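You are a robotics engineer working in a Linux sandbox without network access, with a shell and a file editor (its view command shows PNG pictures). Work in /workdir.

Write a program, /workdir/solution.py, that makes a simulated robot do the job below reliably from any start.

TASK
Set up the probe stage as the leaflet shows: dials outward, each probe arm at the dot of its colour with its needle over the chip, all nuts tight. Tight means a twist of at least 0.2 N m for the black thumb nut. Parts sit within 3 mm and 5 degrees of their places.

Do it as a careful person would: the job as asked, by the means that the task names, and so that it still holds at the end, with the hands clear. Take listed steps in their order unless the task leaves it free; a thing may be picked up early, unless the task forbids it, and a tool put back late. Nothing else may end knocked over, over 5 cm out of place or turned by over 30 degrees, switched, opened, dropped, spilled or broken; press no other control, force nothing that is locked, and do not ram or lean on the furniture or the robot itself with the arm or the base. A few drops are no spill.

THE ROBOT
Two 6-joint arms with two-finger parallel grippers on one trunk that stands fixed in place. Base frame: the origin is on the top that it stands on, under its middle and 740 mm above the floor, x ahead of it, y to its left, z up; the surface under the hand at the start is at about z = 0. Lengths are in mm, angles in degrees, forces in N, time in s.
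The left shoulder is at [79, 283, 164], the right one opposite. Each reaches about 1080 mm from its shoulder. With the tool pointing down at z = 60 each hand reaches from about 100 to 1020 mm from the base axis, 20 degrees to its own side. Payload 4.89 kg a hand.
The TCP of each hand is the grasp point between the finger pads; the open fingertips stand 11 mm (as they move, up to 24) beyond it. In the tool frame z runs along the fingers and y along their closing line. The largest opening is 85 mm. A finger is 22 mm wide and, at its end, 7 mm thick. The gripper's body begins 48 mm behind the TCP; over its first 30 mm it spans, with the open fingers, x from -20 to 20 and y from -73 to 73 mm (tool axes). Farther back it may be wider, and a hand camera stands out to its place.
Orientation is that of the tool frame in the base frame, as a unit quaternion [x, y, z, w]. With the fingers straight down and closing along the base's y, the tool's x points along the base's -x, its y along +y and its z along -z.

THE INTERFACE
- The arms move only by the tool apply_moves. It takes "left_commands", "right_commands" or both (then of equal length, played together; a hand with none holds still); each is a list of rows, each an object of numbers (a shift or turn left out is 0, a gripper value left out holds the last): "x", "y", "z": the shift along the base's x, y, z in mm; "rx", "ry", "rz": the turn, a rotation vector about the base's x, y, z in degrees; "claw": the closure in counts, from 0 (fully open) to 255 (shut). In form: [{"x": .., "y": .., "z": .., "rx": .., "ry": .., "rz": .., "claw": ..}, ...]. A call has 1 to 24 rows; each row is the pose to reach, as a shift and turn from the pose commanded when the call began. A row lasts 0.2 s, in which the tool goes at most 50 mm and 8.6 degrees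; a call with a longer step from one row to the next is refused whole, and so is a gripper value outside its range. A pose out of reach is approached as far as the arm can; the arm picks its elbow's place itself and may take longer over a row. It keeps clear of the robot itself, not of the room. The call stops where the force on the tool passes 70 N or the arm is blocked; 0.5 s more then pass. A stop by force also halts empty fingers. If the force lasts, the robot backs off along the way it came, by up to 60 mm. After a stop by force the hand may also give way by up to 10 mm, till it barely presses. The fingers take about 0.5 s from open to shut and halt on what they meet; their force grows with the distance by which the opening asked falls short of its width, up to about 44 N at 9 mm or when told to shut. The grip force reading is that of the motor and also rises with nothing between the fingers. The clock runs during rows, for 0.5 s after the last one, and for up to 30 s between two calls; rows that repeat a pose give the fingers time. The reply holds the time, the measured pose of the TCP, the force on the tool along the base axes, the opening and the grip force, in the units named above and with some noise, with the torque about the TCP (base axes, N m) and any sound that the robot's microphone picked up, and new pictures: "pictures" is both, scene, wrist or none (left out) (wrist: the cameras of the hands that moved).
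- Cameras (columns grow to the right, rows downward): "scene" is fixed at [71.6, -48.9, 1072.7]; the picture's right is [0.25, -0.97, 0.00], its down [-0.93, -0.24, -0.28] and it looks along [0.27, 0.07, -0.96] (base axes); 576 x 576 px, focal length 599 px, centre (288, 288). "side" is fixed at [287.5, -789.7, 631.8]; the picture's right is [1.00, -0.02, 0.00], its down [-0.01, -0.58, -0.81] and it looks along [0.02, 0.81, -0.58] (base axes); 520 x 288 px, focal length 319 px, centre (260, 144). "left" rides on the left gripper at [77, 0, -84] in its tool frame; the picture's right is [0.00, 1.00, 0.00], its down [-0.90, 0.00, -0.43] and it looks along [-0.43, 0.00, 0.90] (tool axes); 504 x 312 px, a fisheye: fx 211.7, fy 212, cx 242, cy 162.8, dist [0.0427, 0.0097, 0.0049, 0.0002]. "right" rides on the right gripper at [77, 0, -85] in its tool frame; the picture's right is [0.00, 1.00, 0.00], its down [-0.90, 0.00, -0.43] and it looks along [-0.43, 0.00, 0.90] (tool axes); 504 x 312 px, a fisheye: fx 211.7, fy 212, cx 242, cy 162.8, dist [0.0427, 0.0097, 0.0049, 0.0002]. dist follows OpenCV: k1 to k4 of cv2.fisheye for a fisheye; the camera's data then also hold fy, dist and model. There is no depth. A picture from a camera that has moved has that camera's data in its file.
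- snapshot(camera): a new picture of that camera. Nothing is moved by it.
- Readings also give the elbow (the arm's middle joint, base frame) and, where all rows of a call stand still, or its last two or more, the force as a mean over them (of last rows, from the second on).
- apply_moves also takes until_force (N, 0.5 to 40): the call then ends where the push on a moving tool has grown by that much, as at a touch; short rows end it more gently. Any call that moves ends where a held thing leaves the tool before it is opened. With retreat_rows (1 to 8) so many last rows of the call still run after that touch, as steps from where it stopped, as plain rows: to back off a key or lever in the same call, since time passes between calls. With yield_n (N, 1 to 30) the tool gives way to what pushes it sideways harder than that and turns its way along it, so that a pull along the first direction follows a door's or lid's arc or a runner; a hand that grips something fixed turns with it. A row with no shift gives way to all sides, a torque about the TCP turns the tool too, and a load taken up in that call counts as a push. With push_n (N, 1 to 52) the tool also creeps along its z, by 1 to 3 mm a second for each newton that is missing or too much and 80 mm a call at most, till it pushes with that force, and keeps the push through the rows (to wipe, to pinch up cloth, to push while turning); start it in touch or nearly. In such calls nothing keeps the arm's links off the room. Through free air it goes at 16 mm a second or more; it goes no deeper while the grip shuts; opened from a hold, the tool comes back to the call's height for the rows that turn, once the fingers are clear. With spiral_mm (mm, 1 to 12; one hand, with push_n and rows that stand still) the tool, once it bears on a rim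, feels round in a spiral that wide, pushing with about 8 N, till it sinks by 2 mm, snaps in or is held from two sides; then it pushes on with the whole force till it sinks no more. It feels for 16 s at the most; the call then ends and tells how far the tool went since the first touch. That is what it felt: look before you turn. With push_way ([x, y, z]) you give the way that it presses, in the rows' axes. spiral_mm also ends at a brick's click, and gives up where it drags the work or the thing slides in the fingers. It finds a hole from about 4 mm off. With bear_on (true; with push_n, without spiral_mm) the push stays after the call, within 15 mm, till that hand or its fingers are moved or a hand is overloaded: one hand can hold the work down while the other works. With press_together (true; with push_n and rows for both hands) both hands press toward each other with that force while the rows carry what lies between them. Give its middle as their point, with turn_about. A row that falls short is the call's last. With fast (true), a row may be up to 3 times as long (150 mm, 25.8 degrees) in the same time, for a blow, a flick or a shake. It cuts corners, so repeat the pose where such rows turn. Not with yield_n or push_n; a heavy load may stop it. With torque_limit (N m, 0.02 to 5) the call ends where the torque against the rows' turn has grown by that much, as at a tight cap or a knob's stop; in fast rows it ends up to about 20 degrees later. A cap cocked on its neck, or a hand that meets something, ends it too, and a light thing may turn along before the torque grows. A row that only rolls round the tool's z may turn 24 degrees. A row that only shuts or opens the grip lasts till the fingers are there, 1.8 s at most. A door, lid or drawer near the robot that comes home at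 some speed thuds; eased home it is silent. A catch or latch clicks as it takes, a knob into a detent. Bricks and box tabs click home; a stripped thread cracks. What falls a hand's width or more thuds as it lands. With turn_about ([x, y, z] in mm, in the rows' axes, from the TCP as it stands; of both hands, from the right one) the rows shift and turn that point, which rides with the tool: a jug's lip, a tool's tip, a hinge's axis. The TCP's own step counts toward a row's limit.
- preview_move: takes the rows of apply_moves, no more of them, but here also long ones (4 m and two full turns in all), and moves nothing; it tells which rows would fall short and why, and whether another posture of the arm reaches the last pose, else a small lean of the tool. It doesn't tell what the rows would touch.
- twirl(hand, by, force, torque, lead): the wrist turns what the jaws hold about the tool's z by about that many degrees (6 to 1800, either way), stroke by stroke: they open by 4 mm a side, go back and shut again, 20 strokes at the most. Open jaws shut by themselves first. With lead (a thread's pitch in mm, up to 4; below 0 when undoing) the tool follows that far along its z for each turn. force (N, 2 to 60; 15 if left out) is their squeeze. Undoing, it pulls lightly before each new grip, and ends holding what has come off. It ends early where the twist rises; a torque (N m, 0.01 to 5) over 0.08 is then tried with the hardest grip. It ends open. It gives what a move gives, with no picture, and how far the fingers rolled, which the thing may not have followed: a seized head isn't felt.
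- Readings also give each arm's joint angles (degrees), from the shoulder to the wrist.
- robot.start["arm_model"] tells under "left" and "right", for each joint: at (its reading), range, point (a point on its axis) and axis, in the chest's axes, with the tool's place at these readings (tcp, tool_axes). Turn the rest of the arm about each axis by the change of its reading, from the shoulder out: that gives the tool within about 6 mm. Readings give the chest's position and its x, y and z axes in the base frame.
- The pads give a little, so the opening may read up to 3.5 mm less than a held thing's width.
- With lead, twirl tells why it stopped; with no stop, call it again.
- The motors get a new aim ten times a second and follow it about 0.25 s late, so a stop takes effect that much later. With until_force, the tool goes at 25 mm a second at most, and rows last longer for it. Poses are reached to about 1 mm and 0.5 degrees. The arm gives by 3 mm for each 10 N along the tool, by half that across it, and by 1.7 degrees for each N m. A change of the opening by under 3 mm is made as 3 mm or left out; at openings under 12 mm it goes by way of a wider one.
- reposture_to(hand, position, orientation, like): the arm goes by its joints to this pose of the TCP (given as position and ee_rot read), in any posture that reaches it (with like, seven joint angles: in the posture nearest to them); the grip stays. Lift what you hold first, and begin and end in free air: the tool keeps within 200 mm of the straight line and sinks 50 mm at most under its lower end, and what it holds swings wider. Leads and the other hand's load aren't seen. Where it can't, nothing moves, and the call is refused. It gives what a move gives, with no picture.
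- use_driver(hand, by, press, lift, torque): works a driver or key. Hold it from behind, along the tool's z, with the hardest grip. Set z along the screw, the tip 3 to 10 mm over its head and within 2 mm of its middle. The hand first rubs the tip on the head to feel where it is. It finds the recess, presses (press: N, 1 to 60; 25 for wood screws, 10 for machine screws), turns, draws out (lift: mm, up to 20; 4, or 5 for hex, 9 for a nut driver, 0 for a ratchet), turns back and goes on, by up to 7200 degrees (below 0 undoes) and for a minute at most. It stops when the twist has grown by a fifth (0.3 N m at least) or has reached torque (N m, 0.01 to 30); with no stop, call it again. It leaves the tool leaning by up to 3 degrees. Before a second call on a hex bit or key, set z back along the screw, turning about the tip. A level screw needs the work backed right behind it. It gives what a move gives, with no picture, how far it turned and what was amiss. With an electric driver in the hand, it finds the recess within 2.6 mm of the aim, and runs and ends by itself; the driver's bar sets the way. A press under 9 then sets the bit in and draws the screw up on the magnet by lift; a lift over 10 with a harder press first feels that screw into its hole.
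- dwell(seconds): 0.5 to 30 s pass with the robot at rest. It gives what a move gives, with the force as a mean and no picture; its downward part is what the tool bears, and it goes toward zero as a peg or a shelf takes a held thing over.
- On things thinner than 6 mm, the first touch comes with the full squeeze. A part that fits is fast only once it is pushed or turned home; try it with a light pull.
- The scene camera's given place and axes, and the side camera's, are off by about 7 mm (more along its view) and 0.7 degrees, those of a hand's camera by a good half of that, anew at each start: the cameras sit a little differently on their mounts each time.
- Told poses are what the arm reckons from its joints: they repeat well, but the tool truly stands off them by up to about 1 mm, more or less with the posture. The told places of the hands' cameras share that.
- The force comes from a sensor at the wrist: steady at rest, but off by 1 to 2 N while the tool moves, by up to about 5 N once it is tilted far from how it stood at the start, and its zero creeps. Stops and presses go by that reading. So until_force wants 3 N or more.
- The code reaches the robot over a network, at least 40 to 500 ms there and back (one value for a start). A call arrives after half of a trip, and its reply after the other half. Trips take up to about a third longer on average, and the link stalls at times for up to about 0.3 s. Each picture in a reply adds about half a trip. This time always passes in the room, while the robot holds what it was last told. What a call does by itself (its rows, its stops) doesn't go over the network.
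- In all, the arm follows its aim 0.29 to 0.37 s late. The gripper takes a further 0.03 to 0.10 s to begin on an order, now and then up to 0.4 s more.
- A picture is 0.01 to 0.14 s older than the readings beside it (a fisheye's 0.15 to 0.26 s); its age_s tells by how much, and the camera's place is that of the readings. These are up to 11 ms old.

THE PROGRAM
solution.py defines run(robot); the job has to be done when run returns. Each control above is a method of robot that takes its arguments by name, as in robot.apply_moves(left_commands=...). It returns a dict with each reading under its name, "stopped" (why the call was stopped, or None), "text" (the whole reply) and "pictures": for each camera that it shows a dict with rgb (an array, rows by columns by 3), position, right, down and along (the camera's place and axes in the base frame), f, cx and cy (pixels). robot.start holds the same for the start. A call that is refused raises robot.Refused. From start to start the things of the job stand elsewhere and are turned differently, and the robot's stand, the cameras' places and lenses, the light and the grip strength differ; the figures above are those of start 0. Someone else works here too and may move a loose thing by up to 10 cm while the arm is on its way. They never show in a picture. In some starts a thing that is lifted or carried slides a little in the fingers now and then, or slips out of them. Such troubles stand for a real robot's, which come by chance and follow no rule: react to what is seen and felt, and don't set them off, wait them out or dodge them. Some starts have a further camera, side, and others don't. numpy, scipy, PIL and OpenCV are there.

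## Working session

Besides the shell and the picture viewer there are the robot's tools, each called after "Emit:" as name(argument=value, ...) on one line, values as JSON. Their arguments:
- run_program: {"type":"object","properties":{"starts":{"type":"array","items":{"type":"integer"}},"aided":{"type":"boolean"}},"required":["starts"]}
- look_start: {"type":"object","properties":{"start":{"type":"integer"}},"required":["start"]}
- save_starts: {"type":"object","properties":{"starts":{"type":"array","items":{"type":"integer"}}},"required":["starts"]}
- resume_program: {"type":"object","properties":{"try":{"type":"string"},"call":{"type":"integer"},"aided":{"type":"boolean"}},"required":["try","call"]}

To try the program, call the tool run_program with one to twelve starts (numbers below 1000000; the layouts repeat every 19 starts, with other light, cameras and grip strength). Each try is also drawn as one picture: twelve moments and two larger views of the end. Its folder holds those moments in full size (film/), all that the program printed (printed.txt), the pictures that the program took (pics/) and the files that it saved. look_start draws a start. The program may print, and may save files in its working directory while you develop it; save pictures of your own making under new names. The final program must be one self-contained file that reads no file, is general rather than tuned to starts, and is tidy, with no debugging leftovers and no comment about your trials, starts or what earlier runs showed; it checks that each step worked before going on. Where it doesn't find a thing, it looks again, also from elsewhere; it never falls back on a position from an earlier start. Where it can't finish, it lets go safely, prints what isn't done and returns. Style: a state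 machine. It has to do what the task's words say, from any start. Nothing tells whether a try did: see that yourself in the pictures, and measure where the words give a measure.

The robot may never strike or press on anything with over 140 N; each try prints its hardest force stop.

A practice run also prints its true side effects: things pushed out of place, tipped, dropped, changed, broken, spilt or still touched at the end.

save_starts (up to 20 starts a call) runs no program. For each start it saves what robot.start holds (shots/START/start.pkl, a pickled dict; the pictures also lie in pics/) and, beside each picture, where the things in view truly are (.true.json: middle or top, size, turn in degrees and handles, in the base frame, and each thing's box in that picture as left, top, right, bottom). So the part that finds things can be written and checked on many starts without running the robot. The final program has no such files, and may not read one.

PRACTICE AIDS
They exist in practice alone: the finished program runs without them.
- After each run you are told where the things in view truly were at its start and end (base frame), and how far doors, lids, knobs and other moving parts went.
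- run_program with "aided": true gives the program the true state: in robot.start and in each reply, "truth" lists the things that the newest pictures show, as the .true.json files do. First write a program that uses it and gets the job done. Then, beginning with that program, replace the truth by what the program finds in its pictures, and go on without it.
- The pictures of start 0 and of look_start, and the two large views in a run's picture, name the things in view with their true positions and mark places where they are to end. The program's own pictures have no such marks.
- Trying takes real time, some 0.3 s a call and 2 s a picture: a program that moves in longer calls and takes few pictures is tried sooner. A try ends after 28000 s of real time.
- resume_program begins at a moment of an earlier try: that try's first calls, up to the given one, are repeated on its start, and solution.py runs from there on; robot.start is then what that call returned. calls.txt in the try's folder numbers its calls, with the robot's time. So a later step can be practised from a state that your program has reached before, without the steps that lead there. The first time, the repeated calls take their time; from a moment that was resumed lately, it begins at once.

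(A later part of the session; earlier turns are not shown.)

```bash
cd /workdir; cat dev/src/00_head.py dev/src/10_geometry.py dev/src/20_body.py
```

```text
"""Sets up the probe stage: chuck, chip carrier, positioners, probe arms and thumb nuts."""

import collections
import enum
import functools
import heapq
import itertools
import math

import cv2
import numpy as np
from scipy import ndimage
from scipy.spatial.transform import Rotation

# --------------------------------------------------------------------------------------
# Geometry: poses are 4 x 4 matrices, lengths are in mm and angles in degrees
# --------------------------------------------------------------------------------------

X, Y, Z = np.eye(3)


def unit(v):
    v = np.asarray(v, float)
    return v / (np.linalg.norm(v, axis=-1, keepdims=True) + 1e-12)


def turn(axis, degrees):
    """Rotation matrix about an axis."""
    return cv2.Rodrigues(unit(axis) * math.radians(degrees))[0]


def turn_by(vector):
    """Rotation matrix of a rotation vector."""
    return cv2.Rodrigues(np.radians(np.asarray(vector, float)))[0]


def turn_vector(R):
    return Rotation.from_matrix(R).as_rotvec(degrees=True)


def angle(a, b):
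    return math.degrees(math.acos(np.clip(unit(a) @ unit(b), -1, 1)))


def wrap(degrees, period=360):
    return (degrees + period / 2) % period - period / 2


def heading(v):
    return math.degrees(math.atan2(v[1], v[0]))


def pose(position=(0, 0, 0), R=None):
    T = np.eye(4)
    T[:3, 3] = position
    if R is not None:
        T[:3, :3] = R
    return T


def inverse(T):
    return pose(-T[:3, :3].T @ T[:3, 3], T[:3, :3].T)


def apply(T, points):
    return np.asarray(points, float) @ T[:3, :3].T + T[:3, 3]


def shifted(T, shift):
    """The pose moved along the axes of the frame that it is given in."""
    return pose(T[:3, 3] + shift, T[:3, :3])


def nudged(T, step):
    """The pose moved by a shift and a rotation vector in its own axes."""
    return T @ pose(step[:3], turn_by(step[3:]))


def difference(A, B):
    """The shift and rotation vector, in the axes of A, that lead from A to B."""
    D = inverse(A) @ B
    return np.r_[D[:3, 3], turn_vector(D[:3, :3])]


def between(A, B, share):
    vector = turn_vector(B[:3, :3] @ A[:3, :3].T)
    return pose(A[:3, 3] + share * (B[:3, 3] - A[:3, 3]), turn_by(share * vector) @ A[:3, :3])


def frame_along(z, y_hint=Y):
    """Axes with the given z, and with y as near to the hint as can be."""
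    z = unit(z)
    x = np.cross(y_hint, z)
    x = unit(x if np.linalg.norm(x) > 1e-6 else np.cross(z, [0.6, 0.0, 0.8]))
    return np.column_stack([x, np.cross(z, x), z])


class Solids:
    """A set of boxes and cylinders; a cylinder stands along the z axis of its frame."""

    def __init__(self, frames=(), halves=(), rounds=()):
        self.frames = np.array(frames, float).reshape(-1, 4, 4)
        self.halves = np.array(halves, float).reshape(-1, 3)
        self.rounds = np.array(rounds, bool)

    def __add__(self, other):
        return Solids(np.concatenate([self.frames, other.frames]),
                      np.concatenate([self.halves, other.halves]),
                      np.concatenate([self.rounds, other.rounds]))

    def at(self, T):
        return Solids(T @ self.frames, self.halves, self.rounds)

    def grown(self, margin):
        return Solids(self.frames, self.halves + margin, self.rounds)

    def only(self, keep):
        return Solids(self.frames[keep], self.halves[keep], self.rounds[keep])

    def near(self, point, radius):
        return self.only(self.distances(np.array([point], float))[:, 0] < radius)

    def clears(self, points, clearance):
        """Tells whether all points keep this distance from the solids."""
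        centres = self.frames[:, :3, 3]
        spans = np.einsum("nij,nj->ni", np.abs(self.frames[:, :3, :3]), self.halves) + clearance
        close = np.all((points.min(axis=0) < centres + spans) & (points.max(axis=0) > centres - spans), axis=1)
        within = np.ones((close.sum(), len(points)), bool)
        for i in range(3):
            within &= np.abs(points[:, i] - centres[close, i, None]) < spans[close, i, None]
        close[close] = within.any(axis=1)
        return not close.any() or bool(self.only(close).distance(points[within.any(axis=0)]).min() > clearance)

    def local(self, points):
        return (points[None] - self.frames[:, None, :3, 3]) @ self.frames[:, :3, :3]

    def distances(self, points):
        local = self.local(points)
        q = np.abs(local) - self.halves[:, None]
        r = self.rounds
        q[r, :, 0] = np.hypot(local[r, :, 0], local[r, :, 1]) - self.halves[r, :1]
        q[r, :, 1] = -1e3
        return np.linalg.norm(np.maximum(q, 0), axis=2) + np.minimum(q.max(axis=2), 0)

    def distance(self, points):
        """Signed distance of each point from the nearest solid."""
        points = np.asarray(points, float).reshape(-1, 3)
        return self.distances(points).min(axis=0, initial=1e3)

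    def depths(self, eye, rays):
        """How far each ray runs from the eye before it meets a solid."""
        start, way = self.local(eye[None]), rays @ self.frames[:, :3, :3] + 1e-9
        near, far = (-self.halves[:, None] - start) / way, (self.halves[:, None] - start) / way
        enter, leave = np.minimum(near, far), np.maximum(near, far)
        r = self.rounds
        a = (way[r, :, :2] ** 2).sum(axis=2)
        b = (way[r, :, :2] * start[r, :, :2]).sum(axis=2)
        c = (start[r, :, :2] ** 2).sum(axis=2) - self.halves[r, :1] ** 2
        root = np.sqrt(np.maximum(b * b - a * c, 0))
        enter[r, :, :2], leave[r, :, :2] = ((-b - root) / a)[..., None], ((-b + root) / a)[..., None]
        enter = np.maximum(enter.max(axis=2), 0)
        return np.where(enter < leave.min(axis=2), enter, np.inf).min(axis=0, initial=np.inf)

    def hide(self, points, eye):
        """Tells for each point whether a solid stands between it and the eye."""
        return self.depths(eye, unit(points - eye)) < np.linalg.norm(points - eye, axis=1)

    def surface(self, spacing):
        """Points all over the surfaces, edges included."""
        clouds = []
        for T, half, is_round in zip(self.frames, self.halves, self.rounds):
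            ticks = [np.linspace(-1, 1, int(2 * h / spacing) + 2) for h in half]
            grid = np.stack(np.meshgrid(*ticks), axis=-1).reshape(-1, 3)
            grid = grid[np.abs(grid).max(axis=1) == 1]
            if is_round:
                grid[:, :2] = unit(grid[:, :2]) * np.abs(grid[:, :2]).max(axis=1, keepdims=True)
            clouds.append(apply(T, grid * half))
        return np.concatenate(clouds)

    def facets(self, area):
        """Points that each stand for so much of the surfaces, and their normals."""
        points, normals = [], []
        for T, half, is_round in zip(self.frames, self.halves, self.rounds):
            for axis, side in itertools.product(range(3), (1, -1)):
                size = 4 * half.prod() / half[axis] * (np.pi / 4 if is_round else 1)
                p = np.insert(2 * spread(int(size / area + 0.5), 2) - 1, axis, side, axis=1)
                n = np.tile(side * np.eye(3)[axis], (len(p), 1))
                if is_round:
                    p[:, :2] = unit(p[:, :2]) * np.abs(p[:, :2]).max(axis=1, keepdims=True)
                    n = n if axis == 2 else p * [1, 1, 0]
                points.append(apply(T, p * half))
                normals.append(n @ T[:3, :3].T)
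        return np.concatenate(points), np.concatenate(normals)


def spread(count, dimensions):
    """Evenly spread points in the unit cube."""
    return (0.5 + np.arange(count)[:, None] * [0.8191725, 0.6710436, 0.5497005][:dimensions]) % 1


def sphere_depths(spheres, eye, rays):
    """How far each ray runs from the eye before it meets one of the spheres (x, y, z, radius)."""
    centres = spheres[:, :3] - eye
    along = rays @ centres.T
    chord = along ** 2 - (centres ** 2).sum(axis=1) + spheres[:, 3] ** 2
    return np.where((chord > 0) & (along > 0), along - np.sqrt(np.abs(chord)), np.inf).min(axis=1)


def box(low, high):
    low, high = np.array(low, float), np.array(high, float)
    return Solids([pose((low + high) / 2)], [np.abs(high - low) / 2], [False])


def cylinder(a, b, radius):
    a, b = np.array(a, float), np.array(b, float)
    return Solids([pose((a + b) / 2, frame_along(b - a))],
                  [[radius, radius, np.linalg.norm(b - a) / 2]], [True])


def bar(a, b, width, thickness):
    """A box from a to b whose width lies along x."""
    a, b = np.array(a, float), np.array(b, float)
    return Solids([pose((a + b) / 2, frame_along(b - a, X))],
                  [[thickness / 2, width / 2, np.linalg.norm(b - a) / 2]], [False])


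# --------------------------------------------------------------------------------------
# The robot's own body
# --------------------------------------------------------------------------------------

HANDS = ("left", "right")
OTHER = {"left": "right", "right": "left"}
SIDE = {"left": 1.0, "right": -1.0}
FULL_OPENING = 85.2
LENS = np.array([77.0, 0.0, -84.5])
FINGERS_DOWN = np.diag([-1.0, 1.0, -1.0])

MAST = (cylinder((-3, 0, 0), (-3, 0, 50), 50) + cylinder((-3, 0, 50), (-3, 0, 82), 36)
        + box((-122, -29, 78), (73, 29, 97)) + cylinder((0, 0, 95), (-210, 0, 1000), 22))


def tool_pose(position, yaw=0.0, pitch=0.0):
    """Fingers down; at yaw 0 the camera looks ahead, and a positive pitch raises its gaze."""
    return pose(position, turn(Z, yaw) @ turn(Y, -pitch) @ FINGERS_DOWN)


def finger_link(opening):
    """The inner link of a finger as (y, z) in the tool frame."""
    y = (opening - FULL_OPENING) / 2 + 37.0
    return y, math.sqrt(57.5 ** 2 - y ** 2)


def fingertip(opening):
    """How far the fingertips stand beyond the TCP."""
    return finger_link(opening)[1] - 33.3


def pads(opening):
    tip, inner = fingertip(opening), opening / 2
    return (box((-11, inner, tip - 37.5), (11, inner + 7.5, tip))
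            + box((-11, -inner, tip - 37.5), (11, -inner - 7.5, tip)))


def linkage(opening):
    """All of the gripper but its pads and camera, in the tool frame."""
    y, z = finger_link(opening)
    swing = math.atan2(37, 44) - math.atan2(y, z)
    crank = (30.6 + 31.7 * math.cos(swing - 0.12), -83.5 + 31.7 * math.sin(swing - 0.12))
    solids = cylinder((0, 0, -142), (0, 0, -86), 38) + box((-29, -40, -90), (29, 40, -66))
    for s in (1, -1):
        inner, outer = (0, s * (13.2 + y), z - 77.5), (0, s * (31.2 + y), z - 84.0)
        solids += bar((0, s * 13.2, -77.5), inner, 39, 12)
        solids += bar((0, s * crank[0], crank[1]), outer, 27, 12)
        solids += bar(outer, (0, s * (opening / 2 + 5), z - 56), 16, 7)
        for joint, half in ((inner, 19.5), (outer, 13.5), ((0, s * crank[0], crank[1]), 13.5)):
            solids += cylinder(joint - half * X, joint + half * X, 6.5)
    return solids


CAMERA_CASE = box((56, -23, -122), (104, 23, -76)) + box((30, -10, -140), (80, 10, -105))


@functools.lru_cache(maxsize=None)
def hand_points(opening):
    """Points on the pads, and on the rest of the hand, in the tool frame."""
    return pads(opening).surface(3.0), (linkage(opening) + CAMERA_CASE).surface(9.0)


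class Linkage:
    """Kinematics of one arm with its elbow up, from the arm model that the robot tells."""

    def __init__(self, hand, model, chest):
        points, tcp = np.array(model["point"], float), np.array(model["tcp"], float)
        across = unit(model["axis"][1])
        self.side = SIDE[hand]
        self.base = points[0] + chest
        self.offsets = (points[[1, 3, 5]] - points[0]) @ across
        self.upper = np.linalg.norm(np.cross(points[3] - points[1], across))
        self.lower = np.linalg.norm(points[4] - points[3])
        self.wrist = abs((points[6] - points[5]) @ unit(model["axis"][5]))
        self.hand = np.linalg.norm(np.cross(tcp - points[5], unit(model["axis"][5])))
        self.ranges = np.array(model["range"], float)[[0, 1, 3, 4, 5, 6]]

    def solve(self, T):
        """Joint angles and the chain of joint centres for a tool pose, or None."""
        tool = T[:3, 2]
        centre = T[:3, 3] - self.hand * tool
        reach = math.hypot(*(centre - self.base)[:2])
        if reach < abs(self.offsets[2]) + 5:
            return None
        facing = heading(centre - self.base) - math.degrees(math.asin(self.offsets[2] / reach))
        ahead, across = turn(Z, facing)[:, :2].T
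        axis = unit(np.cross(tool, across))
        forearm_end = centre - self.wrist * axis + (self.offsets[1] - self.offsets[2]) * across
        out, up = (forearm_end - self.base) @ ahead, (forearm_end - self.base)[2]
        bend = (out ** 2 + up ** 2 - self.upper ** 2 - self.lower ** 2) / (2 * self.upper * self.lower)
        if abs(bend) > 1:
            return None
        bend = math.acos(bend)
        lean = math.atan2(out, up) - math.atan2(self.lower * math.sin(bend),
                                                self.upper + self.lower * math.cos(bend))
        elbow = self.base + self.upper * (math.sin(lean) * ahead + math.cos(lean) * Z)
        joints = np.array([
            -self.side * wrap(facing), math.degrees(lean), math.degrees(bend),
            math.degrees(lean + bend + math.atan2(axis[2], axis @ ahead)),
            angle(tool, -self.side * across),
            self.side * math.degrees(math.atan2(T[:3, 1] @ -axis, T[:3, 0] @ -axis))])
        inward = np.sign(self.offsets[0]) * across
        shoulder, wrist_top = self.base + self.offsets[0] * across, centre - self.wrist * axis
        links = [(self.base - 164 * Z, self.base - 122 * Z, 77), (self.base - 101 * Z, self.base + 19 * Z, 57),
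                 (self.base + 38 * inward, shoulder, 60), (shoulder, elbow + self.offsets[0] * across, 58),
                 (elbow + self.offsets[0] * across + 15 * inward, elbow, 62),
                 (elbow + self.offsets[1] * across, forearm_end, 46),
                 (forearm_end - 15 * inward, wrist_top, 54), (wrist_top - 15 * axis, centre, 49),
                 (centre - 18 * tool, centre + 95 * tool, 44)]
        return joints, links

    def within_range(self, joints, margin=3.0):
        return bool(np.all(joints > self.ranges[:, 0] + margin) and np.all(joints < self.ranges[:, 1] - margin))
```

```bash
cd /workdir; cat dev/src/30_model.py dev/src/35_kit.py dev/src/40_picture.py
```

```text
# --------------------------------------------------------------------------------------
# Shape models: solids with their colours, and edges
# --------------------------------------------------------------------------------------

RED, BLUE, YELLOW, GREEN, BLACK, PALE = range(6)
COLOUR_NAMES = {RED: "red", BLUE: "blue", YELLOW: "yellow", GREEN: "green"}


def line(a, b, darker=(0, 0, 0), piece=4.0):
    """Edge pieces as rows of point, half tangent, the way to the darker side if known, and weight."""
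    a, b = np.array(a, float), np.array(b, float)
    n = max(1, round(np.linalg.norm(b - a) / piece))
    points = a + (np.arange(n)[:, None] + 0.5) / n * (b - a)
    return np.hstack([points, np.tile((b - a) / (2 * n), (n, 1)), np.tile(darker, (n, 1)), np.ones((n, 1))])


def loop(corners, dark=0, piece=4.0):
    """A polygon's edges; dark is 1 where it is darker inside and -1 where it is brighter."""
    corners = np.array(corners, float)
    return np.vstack([line(a, b, dark * unit(corners.mean(axis=0) - (a + b) / 2), piece)
                      for a, b in zip(corners, np.roll(corners, -1, axis=0))])


def rectangle(x0, x1, y0, y1, z):
    return [(x0, y0, z), (x1, y0, z), (x1, y1, z), (x0, y1, z)]


def circle(centre, radius, count, axis=Z):
    turns = np.arange(count) * 2 * np.pi / count
    return centre + radius * np.column_stack([np.cos(turns), np.sin(turns)]) @ frame_along(axis)[:, :2].T


def ring(centre, radius, dark=0, axis=Z, weight=1.0):
    count = int(np.clip(radius * 1.6, 12, 40))
    out = circle(np.zeros(3), 1.0, count, axis)
    return np.hstack([centre + radius * out, np.cross(axis, out) * np.pi * radius / count, -dark * out,
                      np.full((count, 1), weight)])


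def moved_edges(edges, T):
    return np.hstack([apply(T, edges[:, :3]), edges[:, 3:6] @ T[:3, :3].T, edges[:, 6:9] @ T[:3, :3].T,
                      edges[:, 9:]])


class Model:
    """A rigid thing: its solids, its sharp edges and its round sides (a, b, radius, dark)."""

    def __init__(self, solids, edges, barrels=()):
        self.solids, self.edges, self.barrels = solids, np.vstack(edges), barrels
        self.core = solids.grown(-0.12)

    def outline(self, eye):
        """The edge pieces that an eye in the model's frame sees."""
        edges = [self.edges]
        for a, b, radius, dark in self.barrels:
            a, b = np.array(a, float), np.array(b, float)
            side = unit(np.cross(b - a, eye - a))
            edges += [line(a + s * radius * side, b + s * radius * side, -dark * s * side) for s in (1, -1)]
        edges = np.vstack(edges)
        return np.split(edges[~self.core.hide(edges[:, :3], eye)], (3, 6, 9), axis=1)


class Kind(Model):
    """A kind of loose part.

    pieces: its solids, each with a colour and the weight of that colour as evidence
    ups: its axes that may point up at rest, the upright one first
    twins: turns about its centre after which it looks much the same
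    patch: its colours, height and half width as seen from above
    flanks: where to grip it, as the pose of a zone with the closing line along y, and its half sizes
    """

    SIGHTS = unit(np.column_stack([np.cos(np.arange(160) * 2.39996), np.sin(np.arange(160) * 2.39996),
                                   np.tan(np.arcsin(np.linspace(-0.994, 0.994, 160)))]))
    SAMPLES = 72

    def __init__(self, name, pieces, edges, barrels, *, centre, ups, twins, patch, flanks, is_round=False, needle=None):
        super().__init__(sum((solids for solids, _, _ in pieces), Solids()), edges, barrels)
        self.name, self.pieces, self.patch, self.flanks = name, pieces, patch, flanks
        self.is_round, self.needle = is_round, needle
        self.centre, self.ups = np.array(centre, float), np.array(ups, float)
        self.twins = [pose(self.centre - R @ self.centre, R) for R in twins]
        self.cloud = self.solids.surface(4.0)
        corners = self.solids.surface(9.0)
        self.feet = corners[self.solids.distance(corners + 0.5 * unit(corners - self.centre)) > 0]

    def skin(self):
        """For each line of sight: evenly weighted points, their normals and colours, and the whole weight."""
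        points, normals, colours = [], [], []
        for solids, colour, weight in self.pieces:
            p, n = solids.facets(4.0 / weight)
            bare = self.solids.distance(p + 0.05 * n) > 0
            points += list(p[bare])
            normals += list(n[bare])
            colours += [colour] * bare.sum()
        points, normals, picks, weights = np.array(points), np.array(normals), [], []
        for sight in self.SIGHTS:
            seen = ~self.solids.hide(points + 0.1 * normals, self.centre + 300 * sight)
            shares = np.cumsum(np.maximum(normals @ sight, 0) * seen)
            picks.append(np.searchsorted(shares, (np.arange(self.SAMPLES) + 0.5) / self.SAMPLES * shares[-1]))
            weights.append(shares[-1])
        return ((points - self.centre).astype(np.float32)[picks], normals.astype(np.float32)[picks],
                np.array(colours)[picks], np.array(weights) / max(weights))


# --------------------------------------------------------------------------------------
# The kit. A part's frame lies at the foot of its bore, with x pointing outward
# --------------------------------------------------------------------------------------

BOARD_TOP, PLATE_TOP, STUD_TOP = 8.0, 26.0, 80.0
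STATIONS = (58.0, 122.0, -122.0, -58.0)
STUD_RADIUS, DOT_RADIUS = 82.0, 122.0


def station_frame(direction, height=0.0):
    return pose(R=turn(Z, direction)) @ pose((STUD_RADIUS, 0, height))


def stage_model():
    """The base plate, in a frame on the table under its centre pin."""
    z = PLATE_TOP
    solids = box((-94.5, -129.5, 0), (94.5, 129.5, z)) + cylinder((0, 0, z), (0, 0, z + 8), 5)
    edges = [loop(rectangle(-94.1, 94.1, -129, 129, z), 0, 8), ring((0, 0, z + 8), 4.2),
             loop(rectangle(-89.3, -76.7, -25, 25, z), -1)]
    barrels = []
    for direction in STATIONS:
        T = station_frame(direction)
        fittings = cylinder((0, 0, z), (0, 0, STUD_TOP - 1), 3)
        marks = [ring((DOT_RADIUS - STUD_RADIUS, 0, z), 7, -1), ring((0, 0, STUD_TOP), 2)]
        for end in (1, -1):
            outer, inner, short, top = 26.3 * end, 23.6 * end, 16.3 * end, z + 7
            fittings += box((outer, -18.3, z), (inner, 18.3, top))
            marks += [line((outer, -18.3, top), (outer, 18.3, top), end * X),
                      line((inner, -15.6, top), (inner, 15.6, top))]
            for side in (1, -1):
                fittings += box((outer, 18.3 * side, z), (short, 15.6 * side, top))
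                marks.append(line((outer, 18.3 * side, top), (short, 18.3 * side, top), side * Y, 5))
        solids += fittings.at(T)
        edges.append(moved_edges(np.vstack(marks), T))
        barrels.append((apply(T, (0, 0, 64)), apply(T, (0, 0, 76)), 3, 0))
    return Model(solids, edges, barrels)


def board_solids():
    """The kit board with the rests for the probe arms, in the stage's frame."""
    solids = box((-108, -380, -10), (212, 380, BOARD_TOP))
    for x, y in itertools.product((-23, -76), (-256, -220, 220, 256)):
        solids += box((x - 12, y - 4, 0), (x + 12, y + 4, 16))
    return solids


def disc(radius, z0, z1):
    return cylinder((0, 0, z0), (0, 0, z1), radius)


def upright_edges(x0, x1, half_width, height):
    return [line((x, y, 0), (x, y, height)) for x in (x0, x1) for y in (-half_width, half_width)]


def round_flanks(radius, z0, z1):
    return [(pose((0, 0, (z0 + z1) / 2), turn(Z, way)), (0, radius, (z1 - z0) / 2)) for way in range(0, 180, 15)]


def box_flanks(centre, x, y, z):
    return [(pose(centre), (x, y, z)), (pose(centre, turn(X, 90)), (x, z, y))]


def chuck_kind():
    wall = Solids()
    for direction in range(0, 360, 20):
        wall += box((19.3, -4.4, 12), (26.4, 4.4, 16)).at(pose(R=turn(Z, direction)))
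    edges = [ring((0, 0, 0), 26.8), ring((0, 0, 16), 26.5), ring((0, 0, 16), 19.3), ring((0, 0, 12), 19.2),
             ring((0, 0, -0.1), 5.5, 1)]
    pieces = [(disc(26.8, 0, 12) + wall, YELLOW, 0.5), (disc(5.5, -0.1, 1), BLACK, 1)]
    return Kind("chuck", pieces, edges, [((0, 0, 0), (0, 0, 16), 26.8, 0)], centre=(0, 0, 8), ups=[Z, -Z, X],
                twins=[turn(X, 180)], patch=([YELLOW], 14, 26), flanks=round_flanks(26.8, 0, 16), is_round=True)


def carrier_kind():
    edges = [ring((0, 0, 0), 18), ring((0, 0, 13), 18), loop(rectangle(-11.5, 11.5, -11.5, 11.5, 14.2), 1),
             loop(rectangle(-5.8, 5.8, -5.8, 5.8, 15), -1)]
    pieces = [(disc(18, 0, 13), PALE, 1), (box((-11.5, -11.5, 13), (11.5, 11.5, 14.2)), BLACK, 2),
              (box((-5.8, -5.8, 14), (5.8, 5.8, 15)), PALE, 0.3)]
    return Kind("chip carrier", pieces, edges, [((0, 0, 0), (0, 0, 13), 18, 0)], centre=(0, 0, 7), ups=[Z, -Z, X],
                twins=[turn(X, 180), turn(Z, 45)], patch=([PALE, BLACK], 13, 17), flanks=round_flanks(18, 0, 13),
                is_round=True)


def positioner_kind():
    dial = (26.3, 0, 20), (34.8, 0, 20)
    body = box((-22, -14, 0), (22, 14, 30))
    edges = [loop(rectangle(-22, 22, -14, 14, 0)), loop(rectangle(-22.1, 22.1, -14.1, 14.1, 10.4), 0, 8),
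             ring(dial[0], 6.5, 1, X, 2), ring(dial[1], 6.5, 1, X, 2)]
    edges += [ring((0, 0, z), 3.7, 1, weight=3) for z in (-0.1, 30.1)] + upright_edges(-22, 22, 14, 34)
    for side in (1, -1):
        body += box((-22, 7.8 * side, 30), (22, 14 * side, 34))
        edges += [loop(rectangle(-22, 22, 7.8 * side, 14 * side, 34)), line((22 * side, -6.5, 30), (22 * side, 6.5, 30))]
    pieces = [(body, PALE, 1), (cylinder(*dial, 6.5), BLACK, 3), (disc(3.7, -0.1, 30.1), BLACK, 5)]
    return Kind("positioner", pieces, edges, [(*dial, 6.5, 1)], centre=(0, 0, 17), ups=[Z, Y, -Y, X, -Z],
                twins=[turn(axis, 180) for axis in (X, Y, Z)] + [turn(X, 90), turn(X, -90)],
                patch=([PALE], 32, 16), flanks=box_flanks((0, 0, 17), 22, 14, 17))


def arm_kind(colour):
    rod, needle = ((-26, 0, 7), (-62.5, 0, 7)), np.array([(-62.5, 0, 7), (-76, 0, -2.5)])
    edges = [loop(rectangle(-26, 22, -6, 6, z)) for z in (0, 12)] + upright_edges(-26, 22, 6, 12)
    edges += [ring((0, 0, z), 3.65, 1, weight=3) for z in (-0.1, 12.1)] + [line((-62.5, -1, 7), (-62.5, 1, 7))]
    pieces = [(box((-26, -6, 0), (22, 6, 12)), colour, 1), (cylinder(*rod, 1.75), YELLOW, 2),
              (disc(3.65, -0.1, 12.1), BLACK, 4), (cylinder(*needle, 0.5), PALE, 0.01)]
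    return Kind(f"{COLOUR_NAMES[colour]} probe arm", pieces, edges, [(*rod, 1.75, 0)], centre=(-2, 0, 6),
                ups=[Z, Y, -Y, -X, -Z], twins=[turn(X, roll) for roll in (90, 180, 270)], patch=([colour], 11, 9),
                flanks=box_flanks((-2, 0, 6), 24, 6, 6), needle=needle)


def nut_kind():
    edges = [ring((0, 0, 4), 12.8, 1), ring((0, 0, 13.5), 12.8), ring((0, 0, 0), 7.5), ring((0, 0, 14), 4.8, -1),
             ring((0, 0, 14.1), 3, 1)]
    pieces = [(disc(12.8, 4, 13.5) + disc(7.5, 0, 4), BLACK, 2), (disc(4.8, 13, 14), YELLOW, 6),
              (disc(3, 13.5, 14.1), BLACK, 1)]
    barrels = [((0, 0, 4), (0, 0, 13.5), 12.8, 1), ((0, 0, 0), (0, 0, 4), 7.5, 1)]
    return Kind("thumb nut", pieces, edges, barrels, centre=(0, 0, 8.5), ups=[Z, -Z, X], twins=[turn(X, 180)],
                patch=([BLACK, YELLOW], 12, 13), flanks=round_flanks(12.8, 4, 13.5), is_round=True)


CHUCK, CARRIER, POSITIONER, NUT = chuck_kind(), carrier_kind(), positioner_kind(), nut_kind()
PROBE_ARMS = {colour: arm_kind(colour) for colour in COLOUR_NAMES}
CHIP_SQUARES = np.array([(s * x, s * y, 15) for s in (1, -1) for x, y in ((-1.4, 4.3), (1.4, 1.4), (4.3, -1.4))])
STAGE = stage_model()
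PLATE = box((-94.5, -129.5, 0), (94.5, 129.5, PLATE_TOP))
BOARD = board_solids()
TABLE = box((-400, -1200, -100), (1200, 1200, 0))
BACK_WALL = box((705, -1200, 0), (900, 1200, 900))


def leaflet_space(y0, y1):
    """The wedge that the leaflet takes up, leaning back behind the board."""
    slope = pose((489, 0, 0), turn(Y, 35))
    return box((0, y0, -20), (250, y1, 335)).at(slope)


# --------------------------------------------------------------------------------------
# Pictures, and fitting the edges of a model to them
# --------------------------------------------------------------------------------------

class Picture:
    """A hand camera's picture with its place, the hand's pose and the hand's own outline."""

    FIELD = 1.08

    def __init__(self, data, tool, opening, mount, spheres):
        u, _, vt = np.linalg.svd(np.column_stack([data["right"], data["down"], data["along"]]))
        self.told = pose(data["position"], u @ vt)
        self.eye = nudged(self.told, mount)
        self.tool, self.spheres = tool, spheres
        self.hand = (pads(opening) + linkage(opening)).at(tool)
        self.focal = np.array([data["f"], data["fy"]], float)
        self.centre = np.array([data["cx"], data["cy"]], float)
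        self.distortion = np.array(data["dist"], float)
        self.image = cv2.GaussianBlur(np.asarray(data["rgb"], np.float32), (0, 0), 0.6)
        self.size = np.array(self.image.shape[1::-1])

    def bend(self, theta):
        k, t = self.distortion, theta * theta
        return theta * (1 + t * (k[0] + t * (k[1] + t * (k[2] + t * k[3]))))

    def pixels(self, local):
        """Pixels of points that are given in the camera's frame."""
        r = np.hypot(local[..., 0], local[..., 1]) + 1e-9
        scale = self.bend(np.arctan2(r, local[..., 2])) / r
        return local[..., :2] * scale[..., None] * self.focal + self.centre

    def project(self, points):
        return self.pixels(apply(inverse(self.eye), points))

    def rays(self, pixels):
        flat = (np.asarray(pixels, float) - self.centre) / self.focal
        r = np.linalg.norm(flat, axis=-1, keepdims=True) + 1e-9
        table = np.linspace(0, 1.5, 300)
        theta = np.interp(r, self.bend(table), table)
        return np.concatenate([flat / r * np.sin(theta), np.cos(theta)], axis=-1) @ self.eye[:3, :3].T

    def on_level(self, pixels, height):
        """Where the rays of these pixels meet a level plane."""
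        rays = self.rays(pixels)
        return self.eye[:3, 3] + rays * (height - self.eye[2, 3]) / np.minimum(rays[..., 2:], -0.05)

    def inside(self, pixels, margin=4):
        return (np.all((pixels > margin) & (pixels < self.size - 1 - margin), axis=-1)
                & (np.linalg.norm((pixels - self.centre) / self.focal, axis=-1) < self.FIELD))

    def shows(self, points, solids=MAST, margin=12):
        """Tells for each point whether it is in the picture with none of the robot before it."""
        eye = self.eye[:3, 3]
        return (self.inside(self.project(points), margin) & ~(self.hand + solids).hide(points, eye)
                & (sphere_depths(self.spheres, eye, unit(points - eye)) > np.linalg.norm(points - eye, axis=1)))

    def sample(self, pixels, layer=None):
        layer = self.image if layer is None else layer
        flat = pixels.reshape(-1, 2).astype(np.float32)
        rows = np.concatenate([flat, np.zeros((1024 - len(flat) % 1024, 2), np.float32)]).reshape(-1, 1024, 2)
        values = cv2.remap(layer, rows, None, cv2.INTER_LINEAR, borderMode=cv2.BORDER_REPLICATE)
        return values.reshape(-1, *layer.shape[2:])[:len(flat)].reshape(pixels.shape[:-1] + layer.shape[2:])


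class Edges:
    """What one picture shows of a model's edges: for each piece, the line that it was found on."""

    STEP = 0.5

    def __init__(self, picture, model, T, reach, others):
        eye = picture.eye[:3, 3]
        points, tangents, darker, telling = model.outline(apply(inverse(T), eye))
        world = apply(T, points)
        pixels = picture.project(world)
        along = picture.project(world + tangents @ T[:3, :3].T) - pixels
        seen = picture.inside(pixels) & (np.linalg.norm(along, axis=1) > 0.4)
        seen[seen] = ~(picture.hand.grown(0.8) + others).hide(world[seen], eye)
        self.picture, self.points = picture, points[seen]
        pixels, along, darker = pixels[seen], along[seen], darker[seen]
        self.normals = unit(along[:, ::-1] * [1, -1])
        self.lines, self.weights, self.found = np.zeros((3, len(pixels)))
        self.lengths = self.own_lengths(pixels, along) * telling[seen, 0]
        if not len(pixels):
            return
        sign = np.sign(((picture.project(world[seen] + darker @ T[:3, :3].T) - pixels) * self.normals).sum(axis=1))
        sign[~darker.any(axis=1)] = 0
        offsets = np.arange(-reach - 1, reach + 1.01, self.STEP)
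        grid = (pixels[:, None, None] + np.array([-0.67, 0, 0.67])[:, None, None] * along[:, None, None]
                + offsets[:, None] * self.normals[:, None, None])
        profile = picture.sample(grid).mean(axis=1)
        slope = profile[:, 2:] - profile[:, :-2]
        strength = np.sqrt((slope ** 2).mean(axis=2)) * (slope.sum(axis=2) * sign[:, None] <= 0)
        middle = strength[:, 1:-1]
        peaks = middle * ((middle >= strength[:, :-2]) & (middle > strength[:, 2:]))
        best = (np.sqrt(peaks) * np.exp(-0.5 * (offsets[2:-2] / reach) ** 2)).argmax(axis=1)
        row = np.arange(len(best))
        low, top, high = strength[row, best], peaks[row, best], strength[row, best + 2]
        self.found = offsets[best + 2] + self.STEP * np.clip(
            0.5 * (low - high) / np.minimum(low - 2 * top + high, -1e-6), -0.5, 0.5)
        self.lines = (pixels * self.normals).sum(axis=1) + self.found
        faint = 2.5 + 0.025 * profile.mean(axis=(1, 2))
        self.weights = top ** 3 / (top ** 3 + faint ** 3)

    def own_lengths(self, pixels, along):
        """The pieces' lengths in pixels, shared out where several fall on the same line."""
        lengths = 2 * np.linalg.norm(along, axis=1)
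        apart = pixels[None] - pixels[:, None]
        across, ahead = (np.abs(np.einsum("ijk,ik->ij", apart, way)) for way in (self.normals, unit(along)))
        overlap = np.clip(((lengths[None] + lengths[:, None]) / 2 - ahead) / lengths[:, None], 0, 1)
        overlap *= np.clip(2 - across, 0, 1) * (np.abs(self.normals @ self.normals.T) > 0.9)
        return lengths / overlap.sum(axis=1)

    def misses(self, relative):
        """Distances in pixels from the found lines, for the model's pose in the camera's frame."""
        return (self.picture.pixels(apply(relative, self.points)) * self.normals).sum(axis=1) - self.lines


def fit_edges(pictures, model, poses, spreads, reaches, others=Solids()):
    """Finds the parameters that put the model's edges on those of the pictures.

    poses(x, picture) gives the camera's and the model's pose; x starts at zero and is drawn
    there as if it had the standard deviations in spreads. Returns x, the share of the visible
    edges that the pictures confirm, and their length in pixels.
    """
    x, scale = np.zeros(len(spreads)), np.asarray(spreads, float)

    def misses(at):
        pairs = (poses(at, e.picture) for e in edges)
        return np.concatenate([e.misses(inverse(eye) @ T) for e, (eye, T) in zip(edges, pairs)])

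    for reach in reaches:
        edges = []
        for picture in pictures:
            picture.eye, T = poses(x, picture)
            edges.append(Edges(picture, model, T, reach, others))
        weights = np.concatenate([e.weights for e in edges])
        if len(weights) < 8:
            return x, 0.0, 0.0
        miss = misses(x)
        slopes = np.column_stack([(misses(x + 0.01 * d) - miss) / 0.01 for d in np.eye(len(x))])
        step, noise = np.zeros(len(x)), max(0.35, reach / 4)
        for width in (2.0, 1.4, 1.0, 1.0):
            w = weights / (1 + ((miss + slopes @ step) / (width * noise * 1.5)) ** 2) ** 2 / (2 * noise) ** 2
            step = np.linalg.solve(slopes.T @ (slopes * w[:, None]) + np.diag(scale ** -2),
                                   -slopes.T @ (w * miss) - x / scale ** 2)
        x = x + step
    lengths = np.concatenate([e.lengths for e in edges])
    return x, float(np.average(weights * np.exp(-0.5 * (misses(x) / 0.6) ** 2), weights=lengths)), lengths.sum()


def fit_pose(pictures, model, T, spreads, reaches=(4, 3, 2, 1.5, 1.5), others=Solids()):
    """Refines a model's pose; the spreads are along and about its own axes."""
    x, support, _ = fit_edges(pictures, model, lambda x, p: (p.eye, nudged(T, x)), spreads, reaches, others)
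    return nudged(T, x), support
```

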